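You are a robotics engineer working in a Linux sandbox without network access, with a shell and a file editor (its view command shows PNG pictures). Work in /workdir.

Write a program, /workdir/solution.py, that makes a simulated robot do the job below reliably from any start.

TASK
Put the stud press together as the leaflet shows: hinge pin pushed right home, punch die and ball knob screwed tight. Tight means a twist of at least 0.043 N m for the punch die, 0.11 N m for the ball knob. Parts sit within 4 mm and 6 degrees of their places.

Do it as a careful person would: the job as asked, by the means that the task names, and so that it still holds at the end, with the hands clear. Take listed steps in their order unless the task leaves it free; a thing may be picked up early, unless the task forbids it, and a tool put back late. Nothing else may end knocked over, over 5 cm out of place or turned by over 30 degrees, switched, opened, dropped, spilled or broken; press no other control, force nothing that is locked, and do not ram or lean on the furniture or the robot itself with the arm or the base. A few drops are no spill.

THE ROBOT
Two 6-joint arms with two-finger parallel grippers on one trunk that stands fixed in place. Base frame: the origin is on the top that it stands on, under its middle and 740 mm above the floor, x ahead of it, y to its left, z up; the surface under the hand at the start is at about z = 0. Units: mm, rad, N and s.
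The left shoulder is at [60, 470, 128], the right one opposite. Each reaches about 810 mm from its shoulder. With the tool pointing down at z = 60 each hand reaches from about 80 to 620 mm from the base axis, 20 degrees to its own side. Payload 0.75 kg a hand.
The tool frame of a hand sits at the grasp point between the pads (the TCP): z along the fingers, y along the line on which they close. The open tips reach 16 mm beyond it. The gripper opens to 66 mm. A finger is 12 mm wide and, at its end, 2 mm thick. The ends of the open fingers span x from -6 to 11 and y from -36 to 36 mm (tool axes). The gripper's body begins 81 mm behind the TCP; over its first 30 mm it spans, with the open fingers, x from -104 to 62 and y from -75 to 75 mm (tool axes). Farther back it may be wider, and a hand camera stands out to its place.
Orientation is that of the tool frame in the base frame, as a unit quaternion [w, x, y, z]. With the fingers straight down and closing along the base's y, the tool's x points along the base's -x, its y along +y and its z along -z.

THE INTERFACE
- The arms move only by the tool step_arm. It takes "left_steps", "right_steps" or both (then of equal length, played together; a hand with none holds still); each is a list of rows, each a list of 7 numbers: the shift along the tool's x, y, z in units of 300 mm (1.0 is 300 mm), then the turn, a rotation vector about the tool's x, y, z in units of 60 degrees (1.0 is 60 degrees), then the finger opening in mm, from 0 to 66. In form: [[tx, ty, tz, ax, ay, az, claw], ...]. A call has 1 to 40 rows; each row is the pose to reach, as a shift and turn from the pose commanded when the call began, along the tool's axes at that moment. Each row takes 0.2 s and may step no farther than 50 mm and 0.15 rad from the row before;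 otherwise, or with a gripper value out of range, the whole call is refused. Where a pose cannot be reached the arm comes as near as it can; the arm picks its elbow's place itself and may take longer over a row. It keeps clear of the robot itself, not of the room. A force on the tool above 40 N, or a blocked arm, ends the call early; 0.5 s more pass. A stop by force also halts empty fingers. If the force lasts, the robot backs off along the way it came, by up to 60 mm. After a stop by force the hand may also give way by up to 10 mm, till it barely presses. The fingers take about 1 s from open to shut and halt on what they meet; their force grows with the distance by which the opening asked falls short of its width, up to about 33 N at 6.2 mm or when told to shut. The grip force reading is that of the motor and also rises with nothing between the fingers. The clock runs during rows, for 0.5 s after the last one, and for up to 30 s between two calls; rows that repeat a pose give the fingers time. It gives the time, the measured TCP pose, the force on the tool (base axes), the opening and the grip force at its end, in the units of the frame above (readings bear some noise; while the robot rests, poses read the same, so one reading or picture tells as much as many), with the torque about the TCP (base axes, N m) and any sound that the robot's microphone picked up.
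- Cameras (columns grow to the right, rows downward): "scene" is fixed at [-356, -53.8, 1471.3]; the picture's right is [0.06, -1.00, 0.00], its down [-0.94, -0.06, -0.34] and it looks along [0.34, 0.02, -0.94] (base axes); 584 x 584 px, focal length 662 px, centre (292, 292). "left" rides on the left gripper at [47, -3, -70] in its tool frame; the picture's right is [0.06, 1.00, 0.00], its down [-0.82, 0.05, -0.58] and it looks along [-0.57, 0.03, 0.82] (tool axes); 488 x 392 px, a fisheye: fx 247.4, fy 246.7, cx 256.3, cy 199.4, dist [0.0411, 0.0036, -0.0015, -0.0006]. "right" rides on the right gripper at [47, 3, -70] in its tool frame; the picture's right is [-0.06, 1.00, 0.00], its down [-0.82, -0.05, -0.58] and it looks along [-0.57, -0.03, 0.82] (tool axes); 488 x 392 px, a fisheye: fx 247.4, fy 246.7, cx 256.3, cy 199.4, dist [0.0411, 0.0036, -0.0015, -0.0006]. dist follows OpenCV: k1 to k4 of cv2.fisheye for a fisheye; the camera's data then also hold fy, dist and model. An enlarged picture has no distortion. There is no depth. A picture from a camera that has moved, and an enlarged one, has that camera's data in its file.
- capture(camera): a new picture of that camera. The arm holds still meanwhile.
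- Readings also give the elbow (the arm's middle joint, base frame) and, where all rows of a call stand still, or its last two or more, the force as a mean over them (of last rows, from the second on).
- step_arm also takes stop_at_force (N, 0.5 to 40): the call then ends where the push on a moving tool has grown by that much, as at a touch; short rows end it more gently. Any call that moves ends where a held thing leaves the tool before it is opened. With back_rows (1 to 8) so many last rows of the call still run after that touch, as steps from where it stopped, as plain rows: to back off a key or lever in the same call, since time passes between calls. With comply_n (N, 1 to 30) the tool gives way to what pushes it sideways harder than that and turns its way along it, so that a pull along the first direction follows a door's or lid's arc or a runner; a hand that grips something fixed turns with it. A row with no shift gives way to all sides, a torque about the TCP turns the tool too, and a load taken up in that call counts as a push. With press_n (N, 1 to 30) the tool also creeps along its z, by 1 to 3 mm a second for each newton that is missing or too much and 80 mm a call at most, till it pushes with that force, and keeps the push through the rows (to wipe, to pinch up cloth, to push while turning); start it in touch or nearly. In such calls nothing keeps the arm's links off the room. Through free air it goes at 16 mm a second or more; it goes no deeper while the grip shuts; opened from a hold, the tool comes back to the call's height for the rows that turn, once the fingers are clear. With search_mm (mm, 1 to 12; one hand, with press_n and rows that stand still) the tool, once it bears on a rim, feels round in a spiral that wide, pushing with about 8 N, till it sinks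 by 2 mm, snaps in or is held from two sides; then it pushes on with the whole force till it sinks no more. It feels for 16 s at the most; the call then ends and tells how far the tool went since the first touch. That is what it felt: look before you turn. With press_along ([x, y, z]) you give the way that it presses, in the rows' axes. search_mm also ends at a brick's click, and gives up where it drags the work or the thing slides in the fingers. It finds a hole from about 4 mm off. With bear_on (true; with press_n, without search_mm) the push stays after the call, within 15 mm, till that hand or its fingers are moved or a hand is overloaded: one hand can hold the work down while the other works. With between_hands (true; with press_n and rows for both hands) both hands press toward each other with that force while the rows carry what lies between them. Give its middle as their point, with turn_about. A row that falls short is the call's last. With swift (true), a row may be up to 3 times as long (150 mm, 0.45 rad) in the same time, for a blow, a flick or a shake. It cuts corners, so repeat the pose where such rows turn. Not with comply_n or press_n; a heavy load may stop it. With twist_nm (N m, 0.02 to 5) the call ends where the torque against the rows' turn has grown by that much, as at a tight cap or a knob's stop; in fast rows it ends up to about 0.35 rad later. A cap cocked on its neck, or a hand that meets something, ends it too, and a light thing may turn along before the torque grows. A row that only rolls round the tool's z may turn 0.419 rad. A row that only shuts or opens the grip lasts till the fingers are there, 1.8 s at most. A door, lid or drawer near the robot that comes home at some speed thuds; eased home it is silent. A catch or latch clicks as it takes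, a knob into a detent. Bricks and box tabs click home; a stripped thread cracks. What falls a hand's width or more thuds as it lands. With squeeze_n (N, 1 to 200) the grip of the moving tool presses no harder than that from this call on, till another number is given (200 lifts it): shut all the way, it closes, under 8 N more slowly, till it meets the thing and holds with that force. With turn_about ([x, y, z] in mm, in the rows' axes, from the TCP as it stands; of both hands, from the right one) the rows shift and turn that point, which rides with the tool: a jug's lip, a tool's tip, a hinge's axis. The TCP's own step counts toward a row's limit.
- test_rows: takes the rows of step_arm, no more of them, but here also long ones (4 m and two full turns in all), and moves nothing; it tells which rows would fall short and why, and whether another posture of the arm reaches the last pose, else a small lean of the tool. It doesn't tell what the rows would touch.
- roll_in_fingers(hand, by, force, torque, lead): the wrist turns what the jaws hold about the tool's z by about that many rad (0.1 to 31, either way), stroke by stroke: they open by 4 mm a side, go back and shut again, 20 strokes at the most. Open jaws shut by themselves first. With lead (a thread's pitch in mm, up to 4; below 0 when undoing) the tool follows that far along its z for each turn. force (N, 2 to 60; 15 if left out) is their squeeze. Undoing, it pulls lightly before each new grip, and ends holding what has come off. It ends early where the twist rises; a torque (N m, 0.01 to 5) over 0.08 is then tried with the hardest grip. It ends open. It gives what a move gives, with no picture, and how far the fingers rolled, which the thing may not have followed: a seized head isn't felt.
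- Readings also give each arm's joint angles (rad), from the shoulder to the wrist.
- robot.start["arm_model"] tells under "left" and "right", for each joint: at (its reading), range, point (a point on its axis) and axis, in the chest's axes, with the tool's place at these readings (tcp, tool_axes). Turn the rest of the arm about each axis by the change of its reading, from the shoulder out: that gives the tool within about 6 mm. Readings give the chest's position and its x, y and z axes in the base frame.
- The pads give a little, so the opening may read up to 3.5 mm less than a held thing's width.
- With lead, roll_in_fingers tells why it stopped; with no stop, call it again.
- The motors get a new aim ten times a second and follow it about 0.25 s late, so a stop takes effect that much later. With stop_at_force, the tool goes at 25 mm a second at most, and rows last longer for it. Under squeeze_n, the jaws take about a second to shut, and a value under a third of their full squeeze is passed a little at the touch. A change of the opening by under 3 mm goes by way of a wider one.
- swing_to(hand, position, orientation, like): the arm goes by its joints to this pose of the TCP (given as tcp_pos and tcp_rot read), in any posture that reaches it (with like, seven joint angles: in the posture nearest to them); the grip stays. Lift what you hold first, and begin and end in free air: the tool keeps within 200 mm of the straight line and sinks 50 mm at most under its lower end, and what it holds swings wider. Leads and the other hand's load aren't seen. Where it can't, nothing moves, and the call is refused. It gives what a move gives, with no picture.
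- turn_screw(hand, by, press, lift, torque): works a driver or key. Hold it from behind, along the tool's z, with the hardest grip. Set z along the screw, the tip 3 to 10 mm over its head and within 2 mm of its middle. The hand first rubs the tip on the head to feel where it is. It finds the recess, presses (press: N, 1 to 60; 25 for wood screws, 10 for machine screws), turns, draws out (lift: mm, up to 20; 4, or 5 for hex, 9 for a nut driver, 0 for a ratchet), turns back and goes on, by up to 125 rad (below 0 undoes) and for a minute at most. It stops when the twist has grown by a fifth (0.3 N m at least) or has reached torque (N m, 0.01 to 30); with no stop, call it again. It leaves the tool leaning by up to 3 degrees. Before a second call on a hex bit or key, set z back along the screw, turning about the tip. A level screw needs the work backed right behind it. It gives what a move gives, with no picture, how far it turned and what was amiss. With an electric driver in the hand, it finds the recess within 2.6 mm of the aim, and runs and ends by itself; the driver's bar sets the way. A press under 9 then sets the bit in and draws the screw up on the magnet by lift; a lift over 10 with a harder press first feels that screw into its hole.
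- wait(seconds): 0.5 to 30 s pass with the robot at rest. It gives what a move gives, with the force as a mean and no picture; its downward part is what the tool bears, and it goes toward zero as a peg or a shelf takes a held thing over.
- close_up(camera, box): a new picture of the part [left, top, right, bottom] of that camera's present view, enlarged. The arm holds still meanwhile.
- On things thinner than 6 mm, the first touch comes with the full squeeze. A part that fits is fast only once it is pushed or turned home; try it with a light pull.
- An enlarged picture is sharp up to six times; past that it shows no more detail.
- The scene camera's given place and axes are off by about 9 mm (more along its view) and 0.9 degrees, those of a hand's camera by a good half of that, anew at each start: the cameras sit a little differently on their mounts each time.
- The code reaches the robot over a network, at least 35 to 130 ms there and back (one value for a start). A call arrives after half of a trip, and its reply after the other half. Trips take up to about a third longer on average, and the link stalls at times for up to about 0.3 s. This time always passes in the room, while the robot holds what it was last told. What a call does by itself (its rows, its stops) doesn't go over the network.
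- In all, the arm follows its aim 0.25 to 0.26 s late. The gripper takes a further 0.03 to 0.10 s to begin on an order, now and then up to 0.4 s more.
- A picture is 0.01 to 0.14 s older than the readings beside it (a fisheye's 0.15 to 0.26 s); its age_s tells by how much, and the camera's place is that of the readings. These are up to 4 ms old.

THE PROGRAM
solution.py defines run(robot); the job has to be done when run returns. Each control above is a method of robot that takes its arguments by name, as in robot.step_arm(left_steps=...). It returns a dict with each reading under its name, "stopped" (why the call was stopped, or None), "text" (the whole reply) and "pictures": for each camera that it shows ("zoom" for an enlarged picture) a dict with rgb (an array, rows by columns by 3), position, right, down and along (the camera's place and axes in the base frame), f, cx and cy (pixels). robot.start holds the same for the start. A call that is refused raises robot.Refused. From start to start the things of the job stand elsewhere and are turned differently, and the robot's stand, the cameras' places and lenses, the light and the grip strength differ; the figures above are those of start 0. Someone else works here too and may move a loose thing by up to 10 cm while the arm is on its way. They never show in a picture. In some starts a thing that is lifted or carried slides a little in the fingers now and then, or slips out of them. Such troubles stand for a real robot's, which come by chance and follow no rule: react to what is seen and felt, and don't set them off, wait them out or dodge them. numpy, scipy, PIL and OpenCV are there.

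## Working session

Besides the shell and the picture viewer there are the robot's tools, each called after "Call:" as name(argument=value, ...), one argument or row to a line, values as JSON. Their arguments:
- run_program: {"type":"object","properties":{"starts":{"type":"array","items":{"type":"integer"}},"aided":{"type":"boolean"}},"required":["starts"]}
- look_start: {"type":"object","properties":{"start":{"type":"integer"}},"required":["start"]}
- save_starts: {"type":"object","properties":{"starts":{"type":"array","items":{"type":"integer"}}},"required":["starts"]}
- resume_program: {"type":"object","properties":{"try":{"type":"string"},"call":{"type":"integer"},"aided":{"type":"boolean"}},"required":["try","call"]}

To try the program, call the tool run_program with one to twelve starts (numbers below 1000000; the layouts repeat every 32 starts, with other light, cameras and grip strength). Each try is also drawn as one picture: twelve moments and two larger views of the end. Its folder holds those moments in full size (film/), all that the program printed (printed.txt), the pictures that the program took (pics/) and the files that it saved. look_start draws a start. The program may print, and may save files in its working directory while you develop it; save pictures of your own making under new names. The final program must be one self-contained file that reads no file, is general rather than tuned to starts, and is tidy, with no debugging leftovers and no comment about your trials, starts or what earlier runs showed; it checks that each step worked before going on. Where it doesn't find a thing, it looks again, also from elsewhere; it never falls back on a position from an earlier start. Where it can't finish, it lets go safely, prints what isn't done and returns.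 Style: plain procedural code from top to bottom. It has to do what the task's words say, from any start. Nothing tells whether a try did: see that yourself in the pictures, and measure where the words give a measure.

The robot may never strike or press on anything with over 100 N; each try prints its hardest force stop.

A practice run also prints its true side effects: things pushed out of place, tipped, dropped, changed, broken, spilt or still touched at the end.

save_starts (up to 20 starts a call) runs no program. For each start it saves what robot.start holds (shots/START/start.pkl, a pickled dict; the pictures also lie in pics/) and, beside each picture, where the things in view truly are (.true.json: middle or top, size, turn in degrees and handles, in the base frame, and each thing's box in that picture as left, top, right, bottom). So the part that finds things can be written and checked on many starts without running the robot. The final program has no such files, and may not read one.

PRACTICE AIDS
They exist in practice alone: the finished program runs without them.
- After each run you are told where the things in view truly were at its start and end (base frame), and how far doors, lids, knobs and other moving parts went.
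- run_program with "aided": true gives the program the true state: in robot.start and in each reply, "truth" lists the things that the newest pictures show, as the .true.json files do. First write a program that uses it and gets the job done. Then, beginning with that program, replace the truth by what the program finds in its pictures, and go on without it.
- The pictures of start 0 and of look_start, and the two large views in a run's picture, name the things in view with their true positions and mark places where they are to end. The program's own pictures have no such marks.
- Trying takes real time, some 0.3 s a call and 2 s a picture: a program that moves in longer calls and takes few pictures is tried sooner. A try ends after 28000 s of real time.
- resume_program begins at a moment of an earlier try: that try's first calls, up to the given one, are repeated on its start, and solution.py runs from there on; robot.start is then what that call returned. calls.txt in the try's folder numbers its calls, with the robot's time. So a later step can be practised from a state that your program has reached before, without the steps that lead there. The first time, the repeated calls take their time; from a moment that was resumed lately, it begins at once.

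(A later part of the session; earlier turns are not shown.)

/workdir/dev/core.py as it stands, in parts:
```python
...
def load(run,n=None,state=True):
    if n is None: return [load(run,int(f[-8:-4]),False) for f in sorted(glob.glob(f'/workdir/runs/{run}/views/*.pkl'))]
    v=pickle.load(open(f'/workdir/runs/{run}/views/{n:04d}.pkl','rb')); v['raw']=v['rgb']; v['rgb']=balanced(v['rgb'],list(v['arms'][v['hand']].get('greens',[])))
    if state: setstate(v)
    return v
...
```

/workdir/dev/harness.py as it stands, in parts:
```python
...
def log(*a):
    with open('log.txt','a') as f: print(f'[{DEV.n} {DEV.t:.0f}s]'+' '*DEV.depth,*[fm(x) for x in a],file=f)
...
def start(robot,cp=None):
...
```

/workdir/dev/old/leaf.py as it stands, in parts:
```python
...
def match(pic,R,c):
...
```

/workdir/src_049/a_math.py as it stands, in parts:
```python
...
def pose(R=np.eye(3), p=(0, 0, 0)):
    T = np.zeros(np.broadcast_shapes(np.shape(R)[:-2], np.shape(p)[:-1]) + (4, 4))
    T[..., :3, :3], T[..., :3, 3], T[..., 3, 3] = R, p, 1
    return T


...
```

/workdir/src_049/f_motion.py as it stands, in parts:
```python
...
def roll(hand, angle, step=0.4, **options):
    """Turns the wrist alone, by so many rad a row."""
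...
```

```bash
cd /workdir && cat dev/mv.py; cat > /tmp/a.py <<'E'
exec(open('/workdir/dev/core.py').read())
def moves(run):
    out=[]; f=open(f'/workdir/runs/{run}/moves.pkl','rb')
    while True:
        try: out.append(pickle.load(f))
        except EOFError: return out
def rp(r,h): return pose(Rotation.from_quat(np.roll(r[h+'_tcp_rot'],-1)).as_matrix(),r[h+'_tcp_pos'])
for run in ['049_start2','049_start11','049_start1','049_start4']:
    M=moves(run)
    for i,(n,k,kw,r) in enumerate(M):
        if r.get('stopped'):
            h='right' if 'right_steps' in kw else 'left'
            print(run,n,r['stopped'][:70])
            for j in range(i-1,min(i+6,len(M))):
                n2,k2,kw2,r2=M[j]
                rows=kw2.get(h+'_steps')
                if rows is None: continue
                T0=rp(M[j-1][3],h); d=T0[:3,:3]@np.array(rows[-1][:3])*300
                print('   ',n2,len(rows),'cmd shift',d.round(1),'open',rows[-1][6],'pos',r2[h+'_tcp_pos'],'F',r2[h+'_contact_force'],'gap',r2[h+'_finger_gap'])
E
python3 /tmp/a.py | head -120
```

```text
exec(open('/workdir/dev/core.py').read())
def moves(run):
    out=[]
    with open(f'/workdir/runs/{run}/moves.pkl','rb') as f:
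        while True:
            try: out.append(pickle.load(f))
            except EOFError: return out
def rowpose(r): return pose(rotation(np.array(r[3:6])*60*DEG),np.array(r[:3])*300)
if __name__=='__main__':
    np.set_printoptions(precision=1,linewidth=200)
    M=moves(sys.argv[1]); h=sys.argv[2]; C=None
    for n,k,kw,r in M:
        q=motor_angles(h,r)
        if C is None or r['stopped'] or 'press_n' in kw: C=ideal_pose(h,q); c0=q; q0=q; print(n,'reset',r['stopped']); continue
        if h+'_steps' not in kw: continue
        C=C@rowpose(kw[h+'_steps'][-1]); c=ideal_joints(h,C)
        if int(sys.argv[3])<=n<=int(sys.argv[4]): print(n,len(kw[h+'_steps']),'dc',' '.join(f'{x:6.1f}' for x in (c-c0)*1e3),' dq',' '.join(f'{x:6.1f}' for x in (q-q0)*1e3),' lag',' '.join(f'{x:6.1f}' for x in (c-q)*1e3))
        c0,q0=c,q
049_start2 761 stopped in row 19 (right hand): the torque grew by the amount asked; t
    760 3 cmd shift [0. 0. 0.] open 0.0 pos [339.4, -146.9, 265.2] F [2.9, 1.5, -0.5] gap 30.4
    761 40 cmd shift [0. 0. 0.] open 0.0 pos [338.6, -145.6, 266.7] F [1.5, 1.0, 0.7] gap 29.6
    762 3 cmd shift [-2.8 -0.4 17.4] open 0.0 pos [336.5, -145.8, 270.5] F [0.2, 1.5, -6.8] gap 29.6
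    763 3 cmd shift [0. 0. 0.] open 46.0 pos [336.3, -145.7, 270.3] F [2.8, 1.5, 1.2] gap 45.6
    764 5 cmd shift [0. 0. 0.] open 46.0 pos [337.5, -147.1, 275.4] F [2.8, 0.2, -4.1] gap 45.6
    765 2 cmd shift [  2.7   0.1 -18.4] open 46.0 pos [339.9, -148.0, 268.4] F [0.6, -0.3, 2.8] gap 45.6
    766 2 cmd shift [-0.5  1.2 -3.1] open 46.0 pos [341.6, -148.2, 263.1] F [-2.2, -3.1, -1.6] gap 45.6
049_start2 790 stopped in row 3 (right hand): the torque grew by the amount asked; th
    789 3 cmd shift [0. 0. 0.] open 0.0 pos [349.1, -139.6, 266.1] F [6.0, 2.5, 0.6] gap 30.2
    790 40 cmd shift [0. 0. 0.] open 0.0 pos [348.4, -138.4, 266.8] F [3.2, 1.6, 1.8] gap 29.6
    791 3 cmd shift [-3.4 -0.7 19.1] open 0.0 pos [345.6, -137.5, 274.2] F [-0.5, 3.1, -5.5] gap 29.4
    792 3 cmd shift [0. 0. 0.] open 46.0 pos [345.3, -137.1, 274.0] F [2.0, 1.3, 2.3] gap 46.4
    793 1 cmd shift [0. 0. 0.] open 46.0 pos [344.0, -137.1, 277.5] F [1.3, 1.8, -2.9] gap 46.4
    794 2 cmd shift [  7.4  -3.4 -18. ] open 46.0 pos [349.3, -141.4, 271.3] F [-3.5, 0.1, 0.1] gap 46.4
    795 2 cmd shift [-0.4  1.9 -7.1] open 46.0 pos [351.0, -139.6, 265.0] F [-0.5, -0.1, 1.9] gap 46.4
049_start2 798 stopped in row 3 (right hand): the torque grew by the amount asked; th
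    797 3 cmd shift [0. 0. 0.] open 0.0 pos [348.8, -141.0, 264.9] F [-0.4, -0.7, 2.1] gap 30.2
    798 40 cmd shift [0. 0. 0.] open 0.0 pos [348.3, -140.9, 264.7] F [0.0, 1.0, -0.7] gap 29.8
    799 3 cmd shift [-3.6 -0.8 19.8] open 0.0 pos [345.1, -139.6, 273.6] F [5.4, 4.6, -4.0] gap 29.6
    800 3 cmd shift [0. 0. 0.] open 46.0 pos [345.0, -139.3, 273.7] F [2.0, -0.3, 1.9] gap 45.8
    801 6 cmd shift [ 26.3 -25.6  12.9] open 46.0 pos [367.8, -166.5, 298.4] F [-7.9, -4.0, -3.1] gap 45.8
    802 7 cmd shift [  4.4 -62.   21.3] open 66.0 pos [375.7, -228.3, 316.5] F [7.8, 1.5, 3.1] gap 65.7
    804 12 cmd shift [-57.1  35.8  54. ] open 66.0 pos [317.5, -192.3, 366.8] F [1.6, -0.4, -3.2] gap 65.7
049_start11 71 stopped in row 6 (left hand): the held thing left the tool; the comman
    70 6 cmd shift [-7.5  0.4 -0.3] open 0.0 pos [141.4, 68.0, 34.8] F [18.9, 4.2, 3.0] gap 34.7
    71 6 cmd shift [-5.6  1.  -0.7] open 0.0 pos [93.5, 61.9, 32.5] F [-0.1, -0.3, -0.6] gap 0.0
    72 2 cmd shift [-0.5 -7.2 14.1] open 0.0 pos [94.0, 59.2, 38.3] F [-0.2, -0.4, -4.2] gap 0.0
    73 3 cmd shift [0. 0. 0.] open 56.0 pos [94.1, 57.7, 40.3] F [-0.5, -1.1, -4.0] gap 55.5
    74 6 cmd shift [-18.6  32.5  19.7] open 56.0 pos [76.8, 86.5, 62.9] F [-0.4, -6.1, -4.8] gap 55.5
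    75 13 cmd shift [-61.3  79.5 136.4] open 56.0 pos [17.1, 170.0, 195.5] F [1.0, -1.3, -4.8] gap 55.5
    77 13 cmd shift [251.3 183.7 109.2] open 56.0 pos [265.6, 353.0, 303.6] F [-4.3, 0.8, -4.5] gap 55.5
049_start1 675 stopped in row 17 (right hand): the torque grew by the amount asked; t
    674 3 cmd shift [0. 0. 0.] open 0.0 pos [316.8, -137.6, 266.4] F [6.0, 2.4, 0.6] gap 29.4
    675 40 cmd shift [0. 0. 0.] open 0.0 pos [314.2, -136.9, 266.2] F [-1.2, -0.9, 0.2] gap 28.8
    676 3 cmd shift [-2.3 -0.2 17.1] open 0.0 pos [312.3, -136.2, 270.4] F [1.7, 2.0, -5.5] gap 28.8
    677 3 cmd shift [0. 0. 0.] open 46.0 pos [312.1, -135.6, 273.9] F [0.2, 0.9, -3.8] gap 45.8
    678 5 cmd shift [0. 0. 0.] open 46.0 pos [314.1, -137.9, 275.4] F [3.5, 1.5, -3.2] gap 45.8
    679 2 cmd shift [  7.3  -2.5 -16.2] open 46.0 pos [318.3, -139.2, 271.3] F [1.6, 0.7, 2.2] gap 45.8
    680 2 cmd shift [-0.5  1.1 -4.6] open 46.0 pos [317.7, -138.4, 267.1] F [0.7, 0.7, 3.3] gap 45.8
049_start1 683 stopped in row 3 (right hand): the torque grew by the amount asked; th
    682 3 cmd shift [0. 0. 0.] open 0.0 pos [317.9, -138.2, 263.4] F [-1.7, -0.4, 0.9] gap 29.8
    683 40 cmd shift [0. 0. 0.] open 0.0 pos [317.2, -138.2, 263.3] F [-3.3, 0.3, -0.7] gap 29.1
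    684 3 cmd shift [-2.5 -0.3 18. ] open 0.0 pos [315.1, -137.3, 269.1] F [0.5, 2.5, -6.1] gap 29.1
    685 3 cmd shift [0. 0. 0.] open 46.0 pos [314.1, -137.9, 274.4] F [-0.9, 0.5, -3.8] gap 46.1
    686 1 cmd shift [0. 0. 0.] open 46.0 pos [313.8, -137.6, 275.3] F [-1.2, 0.0, -2.9] gap 46.1
    687 2 cmd shift [  5.4   0.1 -12.4] open 46.0 pos [317.3, -138.6, 270.2] F [-6.9, -3.2, -3.0] gap 46.1
    688 2 cmd shift [-0.8 -0.3 -7. ] open 46.0 pos [318.2, -138.1, 265.9] F [1.5, 1.6, 2.9] gap 46.1
049_start1 690 stopped in row 5 (right hand): the torque grew by the amount asked; th
    689 3 cmd shift [0. 0. 0.] open 0.0 pos [318.7, -138.0, 265.5] F [1.6, 1.4, 1.8] gap 30.1
    690 40 cmd shift [0. 0. 0.] open 0.0 pos [317.5, -136.9, 265.4] F [2.4, 0.5, -0.4] gap 29.1
    691 3 cmd shift [-2.5 -0.3 18.3] open 0.0 pos [316.2, -135.4, 273.2] F [3.7, 5.1, -5.1] gap 29.1
    692 3 cmd shift [0. 0. 0.] open 46.0 pos [314.4, -135.6, 278.0] F [1.5, 0.9, -2.9] gap 46.1
    693 5 cmd shift [ 27.1 -27.   11.4] open 46.0 pos [338.3, -163.2, 296.4] F [-7.9, -1.8, -2.7] gap 46.1
    695 8 cmd shift [ -2.8 -69.3  22.9] open 66.0 pos [338.9, -233.1, 318.3] F [5.7, 2.4, 2.4] gap 65.9
049_start1 724 stopped in row 4 (right hand): the torque grew by the amount asked; th
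    723 3 cmd shift [0. 0. 0.] open 0.0 pos [314.3, -139.5, 264.8] F [5.5, 2.7, -1.1] gap 29.4
    724 40 cmd shift [0. 0. 0.] open 0.0 pos [313.1, -139.2, 264.0] F [-4.2, -0.8, -0.9] gap 28.5
    725 3 cmd shift [-2.4 -0.1 18.1] open 0.0 pos [311.3, -138.1, 270.1] F [0.1, 2.2, -6.7] gap 28.5
    726 3 cmd shift [0. 0. 0.] open 46.0 pos [310.0, -138.0, 276.2] F [-1.6, 0.2, -3.3] gap 45.4
    727 1 cmd shift [0. 0. 0.] open 46.0 pos [309.9, -138.1, 276.7] F [0.2, 1.8, -2.2] gap 45.4
    728 2 cmd shift [  7.8  -2.9 -15.7] open 46.0 pos [315.1, -140.9, 269.5] F [-6.8, -2.6, -1.8] gap 45.4
    729 2 cmd shift [-0.7  1.2 -4.5] open 46.0 pos [316.1, -139.7, 267.5] F [1.4, 1.0, 3.5] gap 45.4
049_start1 732 stopped in row 3 (right hand): the torque grew by the amount asked; th
    731 3 cmd shift [0. 0. 0.] open 0.0 pos [315.3, -141.4, 264.2] F [2.1, 1.4, 3.1] gap 29.8
    732 40 cmd shift [0. 0. 0.] open 0.0 pos [315.6, -141.6, 263.2] F [-1.1, -0.2, -1.1] gap 29.4
    733 3 cmd shift [-2.5 -0.2 18.4] open 0.0 pos [314.4, -141.0, 267.4] F [1.1, 4.8, -8.9] gap 29.4
    734 3 cmd shift [0. 0. 0.] open 46.0 pos [312.2, -141.2, 275.0] F [-0.1, 0.3, -2.6] gap 45.4
    735 5 cmd shift [ 27.8 -27.5   7.7] open 46.0 pos [337.2, -168.2, 290.5] F [-6.8, -2.3, -2.9] gap 45.4
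    736 9 cmd shift [-14.8 -65.3  52.7] open 66.0 pos [324.7, -234.2, 343.4] F [4.4, 2.4, 3.1] gap 65.6
    738 14 cmd shift [-104.1   42.    -0. ] open 66.0 pos [221.7, -191.5, 343.6] F [1.5, 4.2, 4.4] gap 65.6
049_start1 762 stopped in row 3 (right hand): the torque grew by the amount asked; th
    761 3 cmd shift [0. 0. 0.] open 0.0 pos [311.4, -140.2, 265.5] F [7.9, 3.5, 0.5] gap 29.4
    762 40 cmd shift [0. 0. 0.] open 0.0 pos [310.9, -139.8, 265.3] F [-4.6, 0.1, 0.2] gap 29.1
    763 3 cmd shift [-2.5 -0.2 18.1] open 0.0 pos [309.9, -137.8, 272.2] F [5.4, 6.2, -4.4] gap 29.1
    764 3 cmd shift [0. 0. 0.] open 46.0 pos [308.1, -139.1, 277.6] F [0.7, 1.8, -3.4] gap 46.1
    765 1 cmd shift [0. 0. 0.] open 46.0 pos [307.7, -139.2, 278.6] F [1.8, 1.5, -1.3] gap 46.1
    766 2 cmd shift [  6.   -2.1 -19.7] open 46.0 pos [313.3, -140.6, 267.1] F [-2.6, -0.2, 0.0] gap 46.1
    767 2 cmd shift [ 0.2 -0.7 -1.2] open 46.0 pos [314.0, -140.5, 265.8] F [2.7, 2.9, 2.3] gap 46.1
049_start1 770 stopped in row 3 (right hand): the torque grew by the amount asked; th
    769 3 cmd shift [0. 0. 0.] open 0.0 pos [313.2, -141.6, 265.0] F [-3.6, -0.7, -0.1] gap 29.8
    770 40 cmd shift [0. 0. 0.] open 0.0 pos [313.1, -140.9, 264.8] F [0.7, 2.5, 1.4] gap 29.4
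    771 3 cmd shift [-2.3 -0.1 18.3] open 0.0 pos [312.4, -139.9, 268.6] F [1.1, 2.9, -7.9] gap 29.4
    772 3 cmd shift [0. 0. 0.] open 46.0 pos [309.5, -141.0, 276.5] F [0.9, 1.3, -3.1] gap 46.4
    773 5 cmd shift [ 28.2 -26.5   7.9] open 46.0 pos [334.5, -168.6, 291.1] F [-7.0, -2.0, -3.8] gap 46.4
    774 8 cmd shift [ 10.8 -75.2  47.3] open 66.0 pos [350.1, -241.4, 337.5] F [5.2, 2.2, 3.2] gap 65.9
    776 14 cmd shift [-92.9  62.3  15.8] open 66.0 pos [257.2, -179.2, 353.8] F [2.3, 5.0, 4.3] gap 65.9
049_start4 521 stopped in row 8 (right hand): the torque grew by the amount asked; th
    520 3 cmd shift [0. 0. 0.] open 0.0 pos [293.7, -157.1, 269.0] F [-4.6, -1.3, 0.0] gap 30.1
    521 40 cmd shift [0. 0. 0.] open 0.0 pos [293.3, -156.6, 269.4] F [3.3, 2.3, 2.5] gap 29.6
    522 2 cmd shift [-2.4 -0.2 15. ] open 0.0 pos [292.0, -156.4, 272.3] F [1.4, 3.2, -7.2] gap 29.6
    523 3 cmd shift [0. 0. 0.] open 46.0 pos [291.0, -156.5, 276.8] F [0.8, 1.2, -3.1] gap 46.6
    524 2 cmd shift [0. 0. 0.] open 46.0 pos [291.3, -156.2, 278.8] F [0.0, 0.0, -2.3] gap 46.6
    525 2 cmd shift [  2.5  -0.4 -15.6] open 46.0 pos [293.0, -156.2, 273.6] F [-0.5, 0.1, 1.6] gap 46.6
    526 2 cmd shift [ 0.1 -0.2 -5.5] open 46.0 pos [293.0, -156.2, 268.8] F [0.3, 0.3, 3.1] gap 46.6
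049_start4 528 stopped in row 3 (right hand): the torque grew by the amount asked; th
    527 3 cmd shift [0. 0. 0.] open 0.0 pos [293.0, -156.3, 267.5] F [-1.7, 0.6, 2.9] gap 29.8
    528 40 cmd shift [0. 0. 0.] open 0.0 pos [292.6, -155.6, 267.8] F [-1.1, 1.2, -1.7] gap 29.2
    529 2 cmd shift [-2.4 -0.2 15.4] open 0.0 pos [291.3, -155.4, 272.2] F [0.5, 3.2, -6.9] gap 29.2
    530 3 cmd shift [0. 0. 0.] open 46.0 pos [289.6, -155.6, 277.4] F [1.4, 1.0, -3.0] gap 46.2
    531 5 cmd shift [ 27.6 -26.7  11.1] open 46.0 pos [314.0, -182.4, 295.5] F [-7.1, -2.8, -3.3] gap 46.2
    533 8 cmd shift [  9.7 -69.8  54.7] open 66.0 pos [326.3, -252.2, 344.6] F [-0.6, 0.2, -2.9] gap 66.0
```

```bash
cd /workdir && python3 dev/mv.py 049_start4 right 505 548 | tail -45; python3 dev/mv.py 049_start11 left 60 90 | tail -30
```

```text
1 reset None
505 40 dc    0.0    0.0    0.0    0.0    0.0 4577.9  dq    6.6    3.7   -0.8    1.6   -4.0 4563.8  lag   10.2  -18.0   38.3    6.1  -22.6    3.6
506 1 dc   12.0    7.4   -5.6    2.4   -5.2  -14.6  dq    0.1    1.0   -1.5   -0.1    0.0    2.2  lag   22.1  -11.7   34.3    8.7  -27.8  -13.2
507 3 dc    0.0    0.0    0.0    0.0    0.0    0.0  dq    0.1    2.6    0.2    3.8   -3.4   -1.9  lag   22.0  -14.3   34.1    4.9  -24.4  -11.4
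508 12 dc    0.0    0.0    0.0    0.0    0.0 -4565.6  dq    0.3    1.5   -3.3    0.0    3.5 -4559.2  lag   21.7  -15.7   37.4    4.9  -27.8  -17.7
509 2 dc    0.3  -25.9    0.1  -23.9    5.5    1.2  dq   -0.0  -12.3   -0.1  -16.8   -0.9   -3.1  lag   22.1  -29.3   37.6   -2.2  -21.5  -13.4
510 2 dc   -0.0    0.3   11.6   -3.3   -5.5    0.1  dq    0.2   -1.1    1.6   -7.4   -0.3   -3.6  lag   21.8  -27.9   47.6    1.8  -26.6   -9.6
511 2 dc   -0.0    0.1    4.1    8.0   -3.0   10.0  dq   -0.0   -0.3    3.4    0.4   -0.1   -0.1  lag   21.8  -27.5   48.3    9.4  -29.6    0.5
512 3 dc    0.0    0.0    0.0    0.0    0.0    0.0  dq    0.1   -0.6    4.8    1.9   -1.7    5.6  lag   21.8  -26.9   43.5    7.5  -27.9   -5.1
513 40 dc    0.0   -0.0   -0.0    0.0    0.0 4574.2  dq    3.8   -3.4    4.9    1.2   -1.5 4567.5  lag   18.0  -23.5   38.6    6.3  -26.4    1.6
514 1 dc    4.4   -7.2    8.5    0.7   -0.1  -13.0  dq   -0.2   -1.0    0.9   -0.2   -0.6    1.8  lag   22.6  -29.7   46.2    7.2  -25.8  -13.2
515 3 dc    0.0    0.0    0.0    0.0    0.0    0.0  dq    0.3   -0.4   -0.1    0.0    0.5   -0.4  lag   22.2  -29.3   46.2    7.1  -26.3  -12.8
516 12 dc    0.0    0.0    0.0    0.0   -0.0 -4574.5  dq    0.3   -1.9    2.0    0.8   -1.8 -4565.6  lag   21.9  -27.4   44.2    6.3  -24.5  -21.7
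517 2 dc  -16.9   27.5  -17.5    8.0    8.8   -9.7  dq   -6.2   10.6   -9.3    4.5   12.0  -14.0  lag   11.2  -10.6   36.0    9.8  -27.6  -17.4
518 2 dc    0.0   -0.0   -0.0    2.8   -6.7   14.5  dq   -1.5    0.9   -0.4    3.3   -8.6    1.7  lag   12.7  -11.5   36.4    9.2  -25.8   -4.6
519 2 dc   -0.0    0.0    0.0   -0.1    6.4   -0.0  dq   -0.3    0.6    0.1    4.2    6.9    2.2  lag   13.0  -12.1   36.3    4.9  -26.3   -6.9
520 3 dc    0.0    0.0    0.0    0.0    0.0    0.0  dq   -1.3    1.3   -1.2    0.3    0.2   -0.3  lag   14.4  -13.4   37.6    4.6  -26.5   -6.6
521 reset stopped in row 8 (right hand): the torque grew by the amount asked; the commanded pose is now the measured one
522 2 dc    0.0  -27.0  -15.0   10.2    2.6   -7.6  dq    2.0   -8.1   -1.6   -0.4   -0.5   -4.9  lag   -2.0  -18.9  -13.4   10.6    3.1   -2.7
523 3 dc    0.0    0.0    0.0    0.0    0.0    0.0  dq   -0.0   -9.2   -2.1    4.0    0.1    0.1  lag   -2.0   -9.7  -11.2    6.7    3.1   -2.7
524 2 dc    0.0    0.0    0.0    0.0    0.0 -788.9  dq   -0.1   -0.2   -5.2    2.9    2.2 -789.1  lag   -1.9   -9.6   -6.0    3.8    0.9   -2.6
525 2 dc   -0.0   23.1   17.2  -16.8   -8.7   -0.0  dq    0.0    9.3    0.3   -9.8   -2.3   -2.9  lag   -2.0    4.3   10.9   -3.2   -5.5    0.3
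526 2 dc   -0.1    5.6   11.5   -2.9   -4.7   -0.0  dq    0.3    1.3   13.7   -3.8  -10.5   -0.2  lag   -2.4    8.6    8.7   -2.3    0.3    0.5
527 3 dc    0.0    0.0    0.0    0.0    0.0    0.0  dq   -0.1    2.5    1.9    0.1    0.0   -0.0  lag   -2.3    6.1    6.7   -2.4    0.3    0.5
528 reset stopped in row 3 (right hand): the torque grew by the amount asked; the commanded pose is now the measured one
529 2 dc    0.0  -27.5  -15.7   10.3    3.3   -2.5  dq    2.6   -8.2   -5.7    0.4    0.3   -8.9  lag   -2.6  -19.3  -10.0    9.9    3.0    6.4
530 3 dc    0.0    0.0    0.0    0.0    0.0    0.0  dq    0.1  -12.8   -0.1    4.5   -0.5   -1.8  lag   -2.7   -6.5   -9.9    5.4    3.4    8.2
531 5 dc  -86.0   43.9 -101.5  -17.5  108.3   25.8  dq  -84.1   29.9 -103.1   -8.9  112.3   13.8  lag   -4.6    7.6   -8.3   -3.2   -0.6   20.2
533 8 dc  -87.8 -263.3  -58.4 -325.3  -65.4  -73.1  dq  -97.0 -253.0  -46.9 -318.7  -67.2  -71.0  lag    4.7   -2.7  -19.8   -9.8    1.2   18.1
535 21 dc  102.2 -388.9  599.4  163.1 -553.7 1874.0  dq   89.0 -393.2  586.5  164.6 -546.0 1859.8  lag   17.9    1.6   -6.9  -11.3   -6.4   32.3
537 11 dc   76.9  110.8 -315.8 -873.3  637.4 -125.9  dq   72.8   93.3 -298.9 -869.8  610.8 -112.4  lag   22.0   19.1  -23.8  -14.8   20.2   18.8
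60 6 dc -105.2  -26.3   15.4  -32.1    5.5   21.4  dq  -20.5   -4.2    7.1  -41.8   21.5   12.3  lag  -83.9  -18.9    5.8   25.2  -14.3  -16.9
61 6 dc  -27.4   -5.4   10.1   -5.0    1.0   -5.1  dq  -12.8   -5.4   11.6    7.2    7.2  -15.9  lag  -98.5  -18.9    4.3   13.0  -20.5   -6.1
62 6 dc  -17.7   -3.4    5.5  -18.3    8.6    9.3  dq  -19.9   -6.6    7.0  -18.1    3.4   10.8  lag  -96.2  -15.8    2.8   12.8  -15.4   -7.5
63 6 dc  -24.5   -2.7    4.0  -27.9   11.0    8.8  dq  -21.9   -2.8    4.7  -25.9   11.9    7.4  lag  -98.8  -15.7    2.1   10.8  -16.2   -6.1
64 6 dc  -21.5   -2.4    3.3  -23.9    9.7    7.1  dq  -21.1   -1.6    3.0  -28.1   13.8    8.9  lag  -99.2  -16.5    2.4   15.0  -20.3   -7.9
65 6 dc  -18.7   -1.9    2.6  -20.4    8.4    6.1  dq  -18.0   -2.3    3.6  -18.7    9.1    3.3  lag  -99.8  -16.1    1.4   13.3  -21.0   -5.1
66 6 dc  -18.3   -1.5    1.8  -20.3    8.2    6.0  dq  -15.3   -2.0    1.6  -23.0    8.2    6.8  lag -102.8  -15.6    1.6   16.1  -21.1   -5.9
67 6 dc  -29.2   -1.5    1.8  -10.8   -0.2    4.3  dq  -22.3   -1.7    3.5  -10.4    6.1    1.7  lag -109.8  -15.4   -0.2   15.7  -27.3   -3.3
68 6 dc  -26.9   10.8  -14.5  -33.4   11.4   11.1  dq  -26.6   -1.4   -2.1  -27.8    4.6   14.1  lag -110.1   -3.2  -12.5   10.1  -20.6   -6.3
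69 6 dc  -29.8    7.9   -3.7  -39.5   12.9   13.3  dq  -31.8    3.1   -5.0  -48.9   19.0   19.2  lag -108.1    1.6  -11.3   19.5  -26.7  -12.2
70 6 dc  -26.5    0.3   -1.0  -32.3   12.1    9.0  dq  -24.0    4.0   -1.8  -19.0   14.3    1.9  lag -110.5   -2.2  -10.6    6.2  -28.9   -5.0
71 reset stopped in row 6 (left hand): the held thing left the tool; the commanded pose is now the measured one
72 2 dc   -0.0  -23.2  -12.9    5.1    7.8    0.2  dq    0.0   -8.4   -1.7   13.6   10.7   -5.3  lag   -0.0  -14.8  -11.2   -8.5   -2.9    5.5
73 3 dc    0.0    0.0    0.0    0.0    0.0    0.0  dq    0.2   -2.3   -6.8  -11.7   -1.7    8.4  lag   -0.3  -12.5   -4.4    3.1   -1.3   -2.9
74 6 dc  -94.9 -129.8   86.5 -152.9   36.7  104.3  dq  -89.5 -129.9   78.3 -143.2   39.2   90.8  lag   -5.8  -12.4    3.8   -6.5   -3.7   10.6
75 13 dc -126.9 -490.7 -275.5 -1229.6  367.3  802.2  dq -131.2 -499.7 -253.7 -1226.9  363.0  800.1  lag   -1.5   -3.4  -18.1   -9.2    0.6   12.8
77 13 dc 1503.6   43.7 -489.7 -533.8  742.4 1634.6  dq 1519.3   28.2 -487.0 -555.2  740.2 1662.7  lag  -17.2   12.1  -20.7   12.1    2.8  -15.3
78 19 dc -1268.2  529.8  659.4 1627.6 -1087.0 -2356.8  dq -1293.7  535.7  649.7 1639.3 -1074.8 -2376.8  lag    8.4    6.2  -11.0    0.4   -9.5    4.7
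79 4 dc   85.6  108.5  -59.2  134.8  -39.8  -82.9  dq   89.8  104.6  -59.3  128.9  -48.5  -73.9  lag    4.1   10.1  -10.9    6.3   -0.7   -4.3
80 3 dc   15.0   26.8  -14.8   30.3   -0.1  -19.8  dq   12.5   26.5  -16.0   31.7    1.3  -23.8  lag    6.6   10.4   -9.7    4.9   -2.2   -0.3
81 2 dc   -0.0    0.0    0.0  -11.8   -0.0   15.8  dq    2.0    0.9   -2.9   -3.6    0.1    2.8  lag    4.6    9.5   -6.8   -3.4   -2.3   12.7
82 2 dc    0.0   -0.1   13.8    8.9   -6.1    0.0  dq    0.0   -0.1    1.3    7.0   -0.0    6.0  lag    4.7    9.5    5.6   -1.5   -8.4    6.7
83 2 dc   -0.0    0.0    0.0  -13.3   -4.3    0.2  dq    0.6   -0.5   -0.2   -5.0   -1.6   -0.1  lag    4.1   10.0    5.9   -9.8  -11.1    7.0
84 2 dc    0.0    0.0    0.0    0.0    0.0    0.0  dq    1.4   -0.4   -1.0   -2.1   -2.3   -2.0  lag    2.6   10.5    6.9   -7.7   -8.9    9.0
85 6 dc  -76.0  -33.8   23.3  -21.4   10.0  -17.5  dq  -17.2  -11.4   17.1  -25.7   13.0   -7.1  lag  -56.1  -12.0   13.2   -3.4  -11.9   -1.4
86 6 dc  -22.3  -10.9   17.6   -2.9    8.0  -10.1  dq  -15.7  -11.9   20.8   -2.0    8.3   -8.9  lag  -62.7  -10.9   10.0   -4.2  -12.1   -2.6
87 6 dc  -24.4   -8.2   11.6   -6.9    8.4   -5.9  dq  -15.9   -4.7   14.3    2.9   13.6  -14.0  lag  -71.2  -14.3    7.4  -14.1  -17.3    5.4
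88 6 dc  -20.1   -4.1    4.0   -8.0    6.7   -1.4  dq  -17.1   -3.3    3.5  -24.4   12.7    3.7  lag  -74.3  -15.1    7.9    2.3  -23.2    0.3
89 6 dc  -18.8   -1.8  -12.7   13.5  -15.0   -1.7  dq   -1.5   -3.6    0.3   -3.7   -8.4    7.4  lag  -91.6  -13.3   -5.1   19.4  -29.8   -8.8
90 6 dc  -13.7   10.4    8.8   -6.8   -6.4    0.9  dq   -0.5   -0.5    3.2    9.1   -0.3   -7.2  lag -104.8   -2.5    0.5    3.5  -35.9   -0.6
```

```bash
cd /workdir && grep -H 'stopped in' runs/04[5-8]_start*/log.txt | sed 's/the commanded pose.*//' | cut -c1-200 | head -40
```

```text
runs/045_start12/log.txt:[753 1226s]    > step_arm {'twist_nm': 0.15} stopped in row 34 (right hand): the torque grew by the amount asked; 
runs/046_start0/log.txt:[344 700s]      > step_arm {'twist_nm': 0.06} stopped in row 13 (right hand): the torque grew by the amount asked; 
runs/046_start0/log.txt:[358 736s]      > step_arm {'twist_nm': 0.06} stopped in row 14 (right hand): the torque grew by the amount asked; 
runs/046_start0/log.txt:[379 796s]      > step_arm {'twist_nm': 0.06} stopped in row 15 (right hand): the torque grew by the amount asked; 
runs/046_start0/log.txt:[393 840s]      > step_arm {'twist_nm': 0.06} stopped in row 35 (right hand): the torque grew by the amount asked; 
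runs/046_start0/log.txt:[442 943s]      > step_arm {'twist_nm': 0.06} stopped in row 5 (right hand): the torque grew by the amount asked; 
runs/046_start12/log.txt:[313 685s]      > step_arm {'twist_nm': 0.06} stopped in row 24 (right hand): the torque grew by the amount asked; 
runs/046_start12/log.txt:[319 694s]      > step_arm {'twist_nm': 0.06} stopped in row 3 (right hand): the torque grew by the amount asked; 
runs/046_start12/log.txt:[373 814s]     > step_arm {} stopped in row 7 (left hand): the held thing left the tool; 
runs/046_start3/log.txt:[96 241s]      > step_arm {} stopped in row 5 (right hand): the arm was blocked; 
runs/046_start3/log.txt:[370 801s]      > step_arm {'twist_nm': 0.06} stopped in row 4 (right hand): the torque grew by the amount asked; 
runs/046_start5/log.txt:[203 552s]      > step_arm {} stopped in row 3 (left hand): the force on the tool passed its limit at 40 N (the readings are from after the stop); 
runs/046_start8/log.txt:[319 692s]      > step_arm {'twist_nm': 0.06} stopped in row 7 (right hand): the torque grew by the amount asked; 
runs/047_start1/log.txt:[361 790s]      > step_arm {'twist_nm': 0.06} stopped in row 11 (right hand): the torque grew by the amount asked; 
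runs/047_start1/log.txt:[368 803s]      > step_arm {'twist_nm': 0.06} stopped in row 15 (right hand): the torque grew by the amount asked; 
runs/047_start1/log.txt:[700 1584s]      > step_arm {'twist_nm': 0.15} stopped in row 31 (right hand): the torque grew by the amount asked; 
runs/047_start1/log.txt:[707 1594s]      > step_arm {'twist_nm': 0.15} stopped in row 3 (right hand): the torque grew by the amount asked; 
runs/047_start10/log.txt:[434 761s]      > step_arm {'twist_nm': 0.06} stopped in row 32 (right hand): the torque grew by the amount asked; 
runs/047_start10/log.txt:[441 776s]      > step_arm {'twist_nm': 0.06} stopped in row 14 (right hand): the torque grew by the amount asked; 
runs/047_start10/log.txt:[455 822s]      > step_arm {'twist_nm': 0.06} stopped in row 34 (right hand): the torque grew by the amount asked; 
runs/047_start10/log.txt:[469 860s]      > step_arm {'twist_nm': 0.06} stopped in row 9 (right hand): the torque grew by the amount asked; 
runs/047_start10/log.txt:[476 868s]      > step_arm {'twist_nm': 0.06} stopped in row 3 (right hand): the torque grew by the amount asked; 
runs/047_start11/log.txt:[68 204s]      > step_arm {} stopped in row 6 (left hand): the held thing left the tool; 
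runs/047_start11/log.txt:[332 706s]      > step_arm {'twist_nm': 0.06} stopped in row 5 (right hand): the torque grew by the amount asked; 
runs/047_start11/log.txt:[405 853s]       > step_arm {} stopped in row 1 (left hand): the force on the tool passed its limit at 40 N (the readings are from after the stop); 
runs/047_start11/log.txt:[593 1322s]      > step_arm {'twist_nm': 0.15} stopped in row 24 (right hand): the torque grew by the amount asked; 
runs/047_start12/log.txt:[259 570s]      > step_arm {'twist_nm': 0.06} stopped in row 4 (right hand): the torque grew by the amount asked; 
runs/047_start12/log.txt:[273 604s]      > step_arm {'twist_nm': 0.06} stopped in row 12 (right hand): the torque grew by the amount asked; 
runs/047_start12/log.txt:[280 613s]      > step_arm {'twist_nm': 0.06} stopped in row 4 (right hand): the torque grew by the amount asked; 
runs/047_start12/log.txt:[349 771s]      > step_arm {'twist_nm': 0.06} stopped in row 3 (right hand): the torque grew by the amount asked; 
runs/047_start12/log.txt:[632 1414s]      > step_arm {} stopped in row 11 (right hand): the held thing left the tool; 
runs/047_start15/log.txt:[267 547s]      > step_arm {'twist_nm': 0.06} stopped in row 5 (right hand): the torque grew by the amount asked; 
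runs/047_start2/log.txt:[370 811s]      > step_arm {'twist_nm': 0.06} stopped in row 18 (right hand): the torque grew by the amount asked; 
runs/047_start2/log.txt:[376 819s]      > step_arm {'twist_nm': 0.06} stopped in row 3 (right hand): the torque grew by the amount asked; 
runs/047_start2/log.txt:[949 1960s]      > step_arm {'twist_nm': 0.15} stopped in row 12 (right hand): the torque grew by the amount asked; 
runs/047_start2/log.txt:[956 1969s]      > step_arm {'twist_nm': 0.15} stopped in row 3 (right hand): the torque grew by the amount asked; 
runs/047_start4/log.txt:[280 609s]      > step_arm {'twist_nm': 0.06} stopped in row 4 (right hand): the torque grew by the amount asked; 
runs/047_start4/log.txt:[528 1220s]      > step_arm {} stopped in row 11 (right hand): the held thing left the tool; 
runs/047_start8/log.txt:[469 1241s]      > step_arm {'twist_nm': 0.06} stopped in row 7 (left hand): the held thing left the tool; 
runs/047_start8/log.txt:[739 1903s]      > step_arm {} stopped in row 11 (right hand): the held thing left the tool; 
```

```bash
cd /workdir && python3 dev/mv.py 046_start3 right 92 104 | tail -n +2 | head -16;  python3 dev/mv.py 046_start5 left 200 212 | tail -n +2| head -16; python3 dev/mv.py 047_start11 left 402 415 | tail -n +2| head -16; python3 dev/mv.py 047_start10 right 432 448 | tail -n +2| head -22
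```

```text
92 5 dc   58.7    7.8  -13.9   47.9  -33.2   -8.6  dq   20.2   -0.2    0.2   48.5  -34.2   -8.4  lag   48.2   16.3  -27.2   12.5    5.0   10.3
93 5 dc   57.0    4.7  -10.6   49.0  -34.2   -4.0  dq   29.9    0.7   -7.5   52.4  -46.4    0.3  lag   75.3   20.3  -30.3    9.1   17.2    6.1
94 5 dc   56.8    3.6   -8.5   53.0  -33.9   -9.0  dq   33.5    6.1  -11.9   62.6  -41.1   -9.4  lag   98.6   17.8  -27.0   -0.5   24.3    6.4
95 5 dc   56.8    1.4   -4.3   59.5  -33.1  -16.7  dq   28.5    5.5  -11.6   46.8  -34.0   -5.2  lag  126.9   13.7  -19.7   12.1   25.2   -5.1
96 reset stopped in row 5 (right hand): the arm was blocked; the commanded pose is now the measured one
97 1 dc   -0.0   -0.0    0.0   -0.0   -0.0    0.0  dq   -0.8   -0.1   -0.1   -2.4    0.5    1.7  lag    0.8    0.1    0.1    2.4   -0.5   -1.7
98 3 dc    0.0    0.0    0.0    0.0    0.0    0.0  dq   -0.4    0.2    0.1   -0.0    1.7   -3.1  lag    1.2   -0.1    0.0    2.4   -2.1    1.4
99 5 dc  -56.2 -133.3  105.6 -112.6   20.9   84.1  dq  -56.5 -118.1   99.5 -105.0   25.8   70.9  lag    1.5  -15.3    6.0   -5.2   -7.0   14.6
100 23 dc -486.3 -560.6    5.8 -1014.6  292.7 -152.3  dq -496.8 -571.2   31.0 -993.1  297.4 -160.3  lag   12.0   -4.7  -19.2  -26.7  -11.7   22.6
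102 22 dc -110.0  -63.5 -527.1 -893.8 1032.4 2468.1  dq -126.7  -66.2 -525.3 -900.1 1010.5 2454.6  lag   28.7   -2.0  -20.9  -20.4   10.2   36.1
103 21 dc  571.8  627.5  516.8 1852.9 -1283.1 -2307.3  dq  590.4  614.3  513.4 1839.7 -1259.8 -2282.0  lag   10.0   11.2  -17.5   -7.2  -13.1   10.8
104 4 dc   55.7  117.0  -92.6   99.1  -26.2  -67.1  dq   53.4  118.9  -94.1   97.7  -27.1  -66.2  lag   12.4    9.3  -16.0   -5.8  -12.2    9.9
370 reset stopped in row 4 (right hand): the torque grew by the amount asked; the commanded pose is now the measured one
200 2 dc   -0.7    0.3   13.7  -18.7   -5.8   20.2  dq   -1.0    1.7    8.9  -15.8   -5.1   14.1  lag  -81.3  -13.7   44.4  -76.7  -46.4   14.0
201 2 dc    0.0    0.0    0.0    0.0    0.0    0.0  dq    1.6    3.0    0.2   -5.2    3.2    4.8  lag  -82.9  -16.7   44.2  -71.5  -49.6    9.2
202 4 dc  -44.8   16.7  -39.5  -24.0  -23.6  -30.4  dq   -3.5    0.2   -0.4   -1.5   -5.2  -15.7  lag -124.2   -0.2    5.1  -94.0  -68.0   -5.5
203 reset stopped in row 3 (left hand): the force on the tool passed its limit at 40 N (the readings are from after the stop); the commanded pose is now the measured one
204 1 dc    0.0   -0.0    0.0    0.0   -0.0   -0.0  dq   -0.7   -0.0   -0.1    0.0   -0.3   -0.1  lag    0.7    0.0    0.1   -0.0    0.3    0.1
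205 3 dc    0.0    0.0    0.0    0.0    0.0    0.0  dq   -0.1   -0.2   -0.1    1.4    2.5   -0.0  lag    0.8    0.2    0.1   -1.4   -2.2    0.1
206 5 dc   82.7  -71.6   18.6   70.1   71.3  -31.9  dq   77.7  -55.6   10.4   67.2   66.3  -29.9  lag    5.7  -15.8    8.4    1.5    2.9   -1.9
207 9 dc  199.3 -433.5  -72.9  518.0  231.3 -104.0  dq  204.3 -442.5  -44.7  509.4  235.7  -95.9  lag    0.7   -6.9  -19.8   10.1   -1.5  -10.0
209 20 dc   89.8 -405.3  -69.4  638.8  460.1 -2048.8  dq  101.2 -417.5  -69.8  635.3  453.1 -2044.3  lag  -10.7    5.3  -19.4   13.6    5.5  -14.5
210 20 dc -287.7  853.4  123.0 -1133.4 -667.3 2161.6  dq -293.2  847.6  102.4 -1117.5 -661.0 2142.2  lag   -5.3   11.2    1.2   -2.4   -0.9    4.8
211 4 dc  -71.8   59.0  -19.1  -61.3  -67.2   27.1  dq  -70.1   59.9  -11.8  -53.7  -63.3   24.1  lag   -6.9   10.3   -6.1   -9.9   -4.8    7.8
212 3 dc  -17.2   12.4    2.8  -19.5  -18.3    7.3  dq  -17.1   13.4   -0.2  -26.2  -18.5   12.8  lag   -7.1    9.3   -3.1   -3.2   -4.6    2.3
68 reset stopped in row 6 (left hand): the held thing left the tool; the commanded pose is now the measured one
332 reset stopped in row 5 (right hand): the torque grew by the amount asked; the commanded pose is now the measured one
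402 2 dc  -10.4    9.1   19.6   -9.2  -36.0    5.3  dq   -0.7  -10.0   17.9  -12.4  -27.9    7.2  lag  -17.8   25.7    8.5   10.5  -17.8   -7.2
403 2 dc   -9.9   16.1   -0.1    9.2   -5.4    0.1  dq    0.1    1.1    0.6   -0.5   -0.4    7.1  lag  -27.8   40.7    7.8   20.2  -22.8  -14.2
404 2 dc   -9.9   14.6   -0.2    4.8   -5.8  -17.0  dq   -1.5    0.4   -1.0   -0.2   -1.7   -7.4  lag  -36.2   54.9    8.6   25.2  -26.9  -23.8
405 reset stopped in row 1 (left hand): the force on the tool passed its limit at 40 N (the readings are from after the stop); the commanded pose is now the measured one
406 2 dc    0.0   -0.0    0.0   -0.0    0.0    0.0  dq   -0.1   -1.3   -0.1   -4.0   -4.1   -0.0  lag    0.1    1.3    0.1    4.0    4.1    0.0
407 7 dc    1.2  -83.9  -41.6   21.6   93.7  -60.9  dq    0.3  -66.9  -35.6   29.6   92.8  -62.2  lag    0.9  -15.7   -5.9   -4.1    5.0    1.3
408 10 dc  585.7  219.0 -246.4   72.6  152.5  117.1  dq  577.9  197.7 -235.8   63.6  148.8  127.3  lag    8.7    5.6  -16.5    4.9    8.7   -8.9
409 3 dc    3.9   36.1   24.3   -2.3  -39.2   32.1  dq    7.3   36.5    6.0   -2.1  -28.8   25.9  lag    5.4    5.2    1.7    4.6   -1.6   -2.6
410 2 dc   -0.0   -0.0   -0.0   -2.9   -0.0    0.0  dq    1.1    0.3    0.7   -2.2   -1.2    0.1  lag    4.3    5.0    1.0    4.0   -0.4   -2.7
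411 2 dc   -0.0   -0.0   -0.0   -2.1   -0.0    0.0  dq   -0.0    1.2   -0.3   -0.1    0.1    0.1  lag    4.3    3.8    1.3    2.0   -0.5   -2.8
412 6 dc  -13.3   19.3    9.2    6.2  -30.0    8.2  dq   -0.5   19.5    8.8   -1.3  -27.1   11.7  lag   -8.5    3.5    1.7    9.5   -3.4   -6.2
413 1 dc   16.0    1.1   -0.3   -7.3    6.3    7.6  dq    1.5    0.1   -0.1   -3.2    0.3    0.4  lag    5.9    4.5    1.6    5.4    2.6    1.0
414 3 dc    0.0    0.0    0.0    0.0    0.0    0.0  dq    0.9    0.2    3.5   -1.8   -1.7    3.7  lag    5.0    4.3   -1.9    7.2    4.3   -2.8
415 6 dc   37.1  -48.6 -115.4   32.8  126.0  -35.0  dq   38.4  -25.0 -103.8   29.2  123.9  -27.8  lag    3.8  -19.3  -13.5   10.8    6.4   -9.9
432 2 dc  -11.2    5.0   -7.7    4.9    0.0   18.8  dq   -5.3    5.6   -9.8    8.7    1.6   10.8  lag  -17.5    1.1   -9.4    6.6   -1.8    2.0
433 3 dc    0.0    0.0    0.0    0.0    0.0    0.0  dq   -3.6   -0.1   -0.4    0.3    1.7    1.6  lag  -13.9    1.2   -9.0    6.2   -3.6    0.4
434 reset stopped in row 32 (right hand): the torque grew by the amount asked; the commanded pose is now the measured one
435 1 dc    0.0   -0.0    0.0   -0.0   -0.0   -0.0  dq    0.1   -0.5    1.4   -0.1   -0.4   -0.5  lag   -0.1    0.5   -1.4    0.1    0.4    0.5
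436 3 dc    0.0    0.0    0.0    0.0    0.0    0.0  dq   -0.1    0.2    0.4    0.0   -3.3   -6.9  lag   -0.1    0.3   -1.8    0.1    3.6    7.4
437 12 dc    0.0    0.0    0.0    0.0    0.0 -4537.0  dq    0.2   -0.1   -0.1   -1.7    2.0 -4522.3  lag   -0.3    0.4   -1.7    1.8    1.7   -7.3
438 2 dc   16.0  -31.9   28.4   -8.2  -11.7   16.6  dq    8.1  -18.6   24.1   -6.9   -9.2   -2.4  lag    7.5  -13.0    2.7    0.5   -0.8   11.7
439 2 dc   -0.1   21.3  -16.2    0.1    4.0   10.4  dq    2.4    0.7   -3.4   -2.0    4.2   11.7  lag    5.0    7.6  -10.0    2.5   -1.0   10.4
440 3 dc    0.0    0.0    0.0    0.0    0.0    0.0  dq    0.1    0.1   -0.2    0.0   -0.2    0.0  lag    4.9    7.5   -9.9    2.5   -0.8   10.4
441 reset stopped in row 14 (right hand): the torque grew by the amount asked; the commanded pose is now the measured one
442 1 dc    0.0   -0.0    0.0   -0.0   -0.0    0.0  dq   -0.2   -0.5    0.2    0.3   -0.4   -1.6  lag    0.2    0.5   -0.2   -0.3    0.4    1.6
443 3 dc    0.0    0.0    0.0    0.0    0.0    0.0  dq   -0.0   -0.0    2.6   -0.3   -5.2   -5.4  lag    0.2    0.5   -2.8   -0.0    5.6    7.1
444 5 dc    0.0    0.0    0.0    0.0    0.0 -1975.1  dq   -0.2   -0.2    0.4   -0.2    3.7 -1964.9  lag    0.4    0.7   -3.2    0.2    2.0   -3.1
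445 2 dc  -14.7    0.0    0.0    7.0   14.5  -10.2  dq   -9.0   -0.2   -0.2    3.6   13.7  -19.2  lag   -5.3    1.0   -3.0    3.6    2.7    5.9
446 2 dc    0.0   -0.0   -0.0    7.0   -0.0   14.8  dq   -0.7    0.1    0.1   10.6    3.0    7.1  lag   -4.6    0.8   -3.0    0.1   -0.4   13.5
447 3 dc    0.0    0.0    0.0    0.0    0.0    0.0  dq   -1.9    0.1   -0.3    0.3   -1.1    0.1  lag   -2.7    0.7   -2.7   -0.2    0.7   13.4
448 35 dc    0.0    0.0    0.0    0.0    0.0 5200.0  dq   -4.3    0.3    0.7    2.9   -5.7 5190.1  lag    1.6    0.5   -3.4   -3.2    6.4   23.3
455 reset stopped in row 34 (right hand): the torque grew by the amount asked; the commanded pose is now the measured one
469 reset stopped in row 9 (right hand): the torque grew by the amount asked; the commanded pose is now the measured one
476 reset stopped in row 3 (right hand): the torque grew by the amount asked; the commanded pose is now the measured one
```

```bash
cd /workdir && cat > dev/stat.py <<'E'
import sys,glob,re
for f in sorted(glob.glob(f'/workdir/runs/{sys.argv[1]}_start*/log.txt'),key=lambda f:int(re.findall(r'start(\d+)',f)[0])):
    out=[];cur=None;last=0
    for l in open(f):
        m=re.match(r'\[(\d+) (\d+)s\]\s*(.*)',l)
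        if not m: continue
        n,t,s=int(m[1]),int(m[2]),m[3]
        if s.startswith('>> thread_in') or s.startswith('>> slot_lever'): cur=0
        elif s.startswith('gauge') and cur is not None: cur+=1
        elif s.startswith('thread_in'): out.append(f'{s.split()[1][:2]}{cur}'); cur=None
        elif s.startswith('slot_lever'): out.append(f'sl{cur}'); cur=None
        elif s.startswith('work_pin_in'): out.append('w')
        elif s.startswith('circle'): out.append('o')
        elif s.startswith('>> restage'): out.append('R'+s.split()[2][:2])
        elif s.startswith('>> make_room'): out.append('ROOM')
        elif s.startswith('>> drag'): out.append('D')
        elif s.startswith('>> turn_frame'): out.append('T')
        elif s.startswith('>> fit_pin'): out.append('P')
        elif s.startswith('>> seek'): out.append('S')
        elif s.startswith('show_hole'): out.append('h'+s.split()[1][:3])
        elif s.startswith('!!!'): out.append('!!')
        elif s.startswith('CHECKPOINT'): out.append(f'[{s.split()[1][:4]} {t-last}]'); last=t
    print(re.findall(r'start(\d+)',f)[0],' '.join(out))
E
python3 dev/stat.py 049; for s in 1 2 4 6 7 8 9 10 12 13 15; do echo -n "$s: "; grep "roll .'right'" runs/049_start$s/log.txt | awk '{if($0 !~ /gap., 4/)print}' | tail -1 | sed 's/.*tcp//' | tr '\n' ' '; tail -1 runs/049_start$s/log.txt | sed 's/.*in frame//'; done
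```

```text
1 S S [seen 175] Rpi D T T T [fram 190] cu1 [cup 67] [spri 52] ra1 ra1 [ram 81] Rpu [punc 255] sl1 pi1 w w [leve 142] P [pin 34] h0.5 kn21 !! !! [knob 608] P
2 S S [seen 212] D D T T [fram 154] Rcu cu1 [cup 107] [spri 60] !! S ra11 ra1 [ram 237] Rpu [punc 274] sl1 pi2 w w [leve 162] P [pin 51] S h0.5 kn8 !! [knob 423] P
4 S S [seen 188] T [fram 51] cu1 [cup 63] [spri 54] ra2 ra1 [ram 86] Rpu [punc 263] sl1 pi1 w w [leve 151] P [pin 51] Rkn h0.6 kn3 [knob 318] P
6 S S [seen 180] T [fram 53] cu1 [cup 64] [spri 61] ra2 ra2 [ram 98] Rpu [punc 283] Rpi sl1 pi10 w w !! [leve 267] P [pin 40] Rkn h0.9 kn5 [knob 352] P
7 S S [seen 160] D T T [fram 119] cu2 [cup 65] [spri 54] ra1 ra1 [ram 70] Rpu [punc 259] sl2 pi1 w w [leve 153] P [pin 32] h0.6 kn3 [knob 287] P
8 S S [seen 146] Rpi ROOM Rra D T T [fram 198] cu1 [cup 54] [spri 75] ra2 ra2 [ram 93] Rpu [punc 249] Rpi sl1 pi3 w w [leve 199] P [pin 35] h0.8 kn3 [knob 288] P
9 S S [seen 142] D T [fram 89] cu1 [cup 61] [spri 58] ra1 ra1 [ram 77] Rpu [punc 235] sl1 pi10 w w w [leve 202] [pin 14] S h0.3 kn2 [knob 295] P
10 S S [seen 156] T T [fram 78] cu1 [cup 64] [spri 50] ra2 ra3 [ram 99] Rpu !! [punc 375] sl2 pi3 w w [leve 173] P [pin 33] Rkn h0.5 kn2 [knob 335] P
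11 S S [seen 187] D D T T T [fram 192] cu1 [cup 61] [spri 53] ra1 ra1 [ram 68] Rpu !! !! !! !! !! !!
12 S S [seen 203] D T [fram 75] cu1 [cup 67] [spri 55] ra2 ra1 [ram 85] Rpu [punc 266] sl1 pi2 w w [leve 167] P [pin 37] h0.5 kn9 [knob 344] P
13 S S [seen 179] D T T [fram 114] cu1 [cup 67] [spri 55] ra1 ra3 [ram 94] Rpu [punc 270] Rpi !! S Rpi sl1 pi3 w w w [leve 298] P [pin 37] !! S h0.4 kn2 [knob 336] P
15 S S [seen 138] T [fram 44] cu1 [cup 64] [spri 51] ra1 ra1 [ram 78] Rpu [punc 275] sl2 pi3 w w [leve 159] [pin 13] Rkn h1.9 kn3 [knob 347] P
1: ', [148.0, -9.1, 265.0]]  [147.9, -10.6, 265.0] yaw -20.0 tilt 61
2: ', [152.4, 2.8, 264.9]]  [147.9, 0.0, 265.0] yaw -133.0 tilt 61
4: ', [148.0, 6.8, 265.4]]  [147.4, 5.3, 265.0] yaw 114.0 tilt 61
6: ', [150.1, -7.1, 265.1]]  [148.5, -8.4, 265.0] yaw 64.0 tilt 61
7: ', [151.1, 2.8, 266.7]]  [148.1, 5.4, 265.0] yaw -128.0 tilt 61
8: ', [150.7, 0.5, 262.3]]  [149.1, 4.8, 265.0] yaw -163.0 tilt 61
9: ', [151.0, 1.0, 265.6]]  [148.3, 1.4, 265.0] yaw 0.0 tilt 61
10: ', [151.7, -2.9, 266.4]]  [148.7, -6.7, 265.0] yaw -114.0 tilt 61
12: ', [148.4, -6.9, 262.6]]  [148.1, -7.4, 265.0] yaw -168.0 tilt 61
13: ', [150.4, -0.9, 265.5]]  [148.4, 0.4, 265.0] yaw 130.0 tilt 61
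15: ', [150.8, 3.7, 267.4]]  [149.1, 3.4, 265.0] yaw 114.0 tilt 61
```

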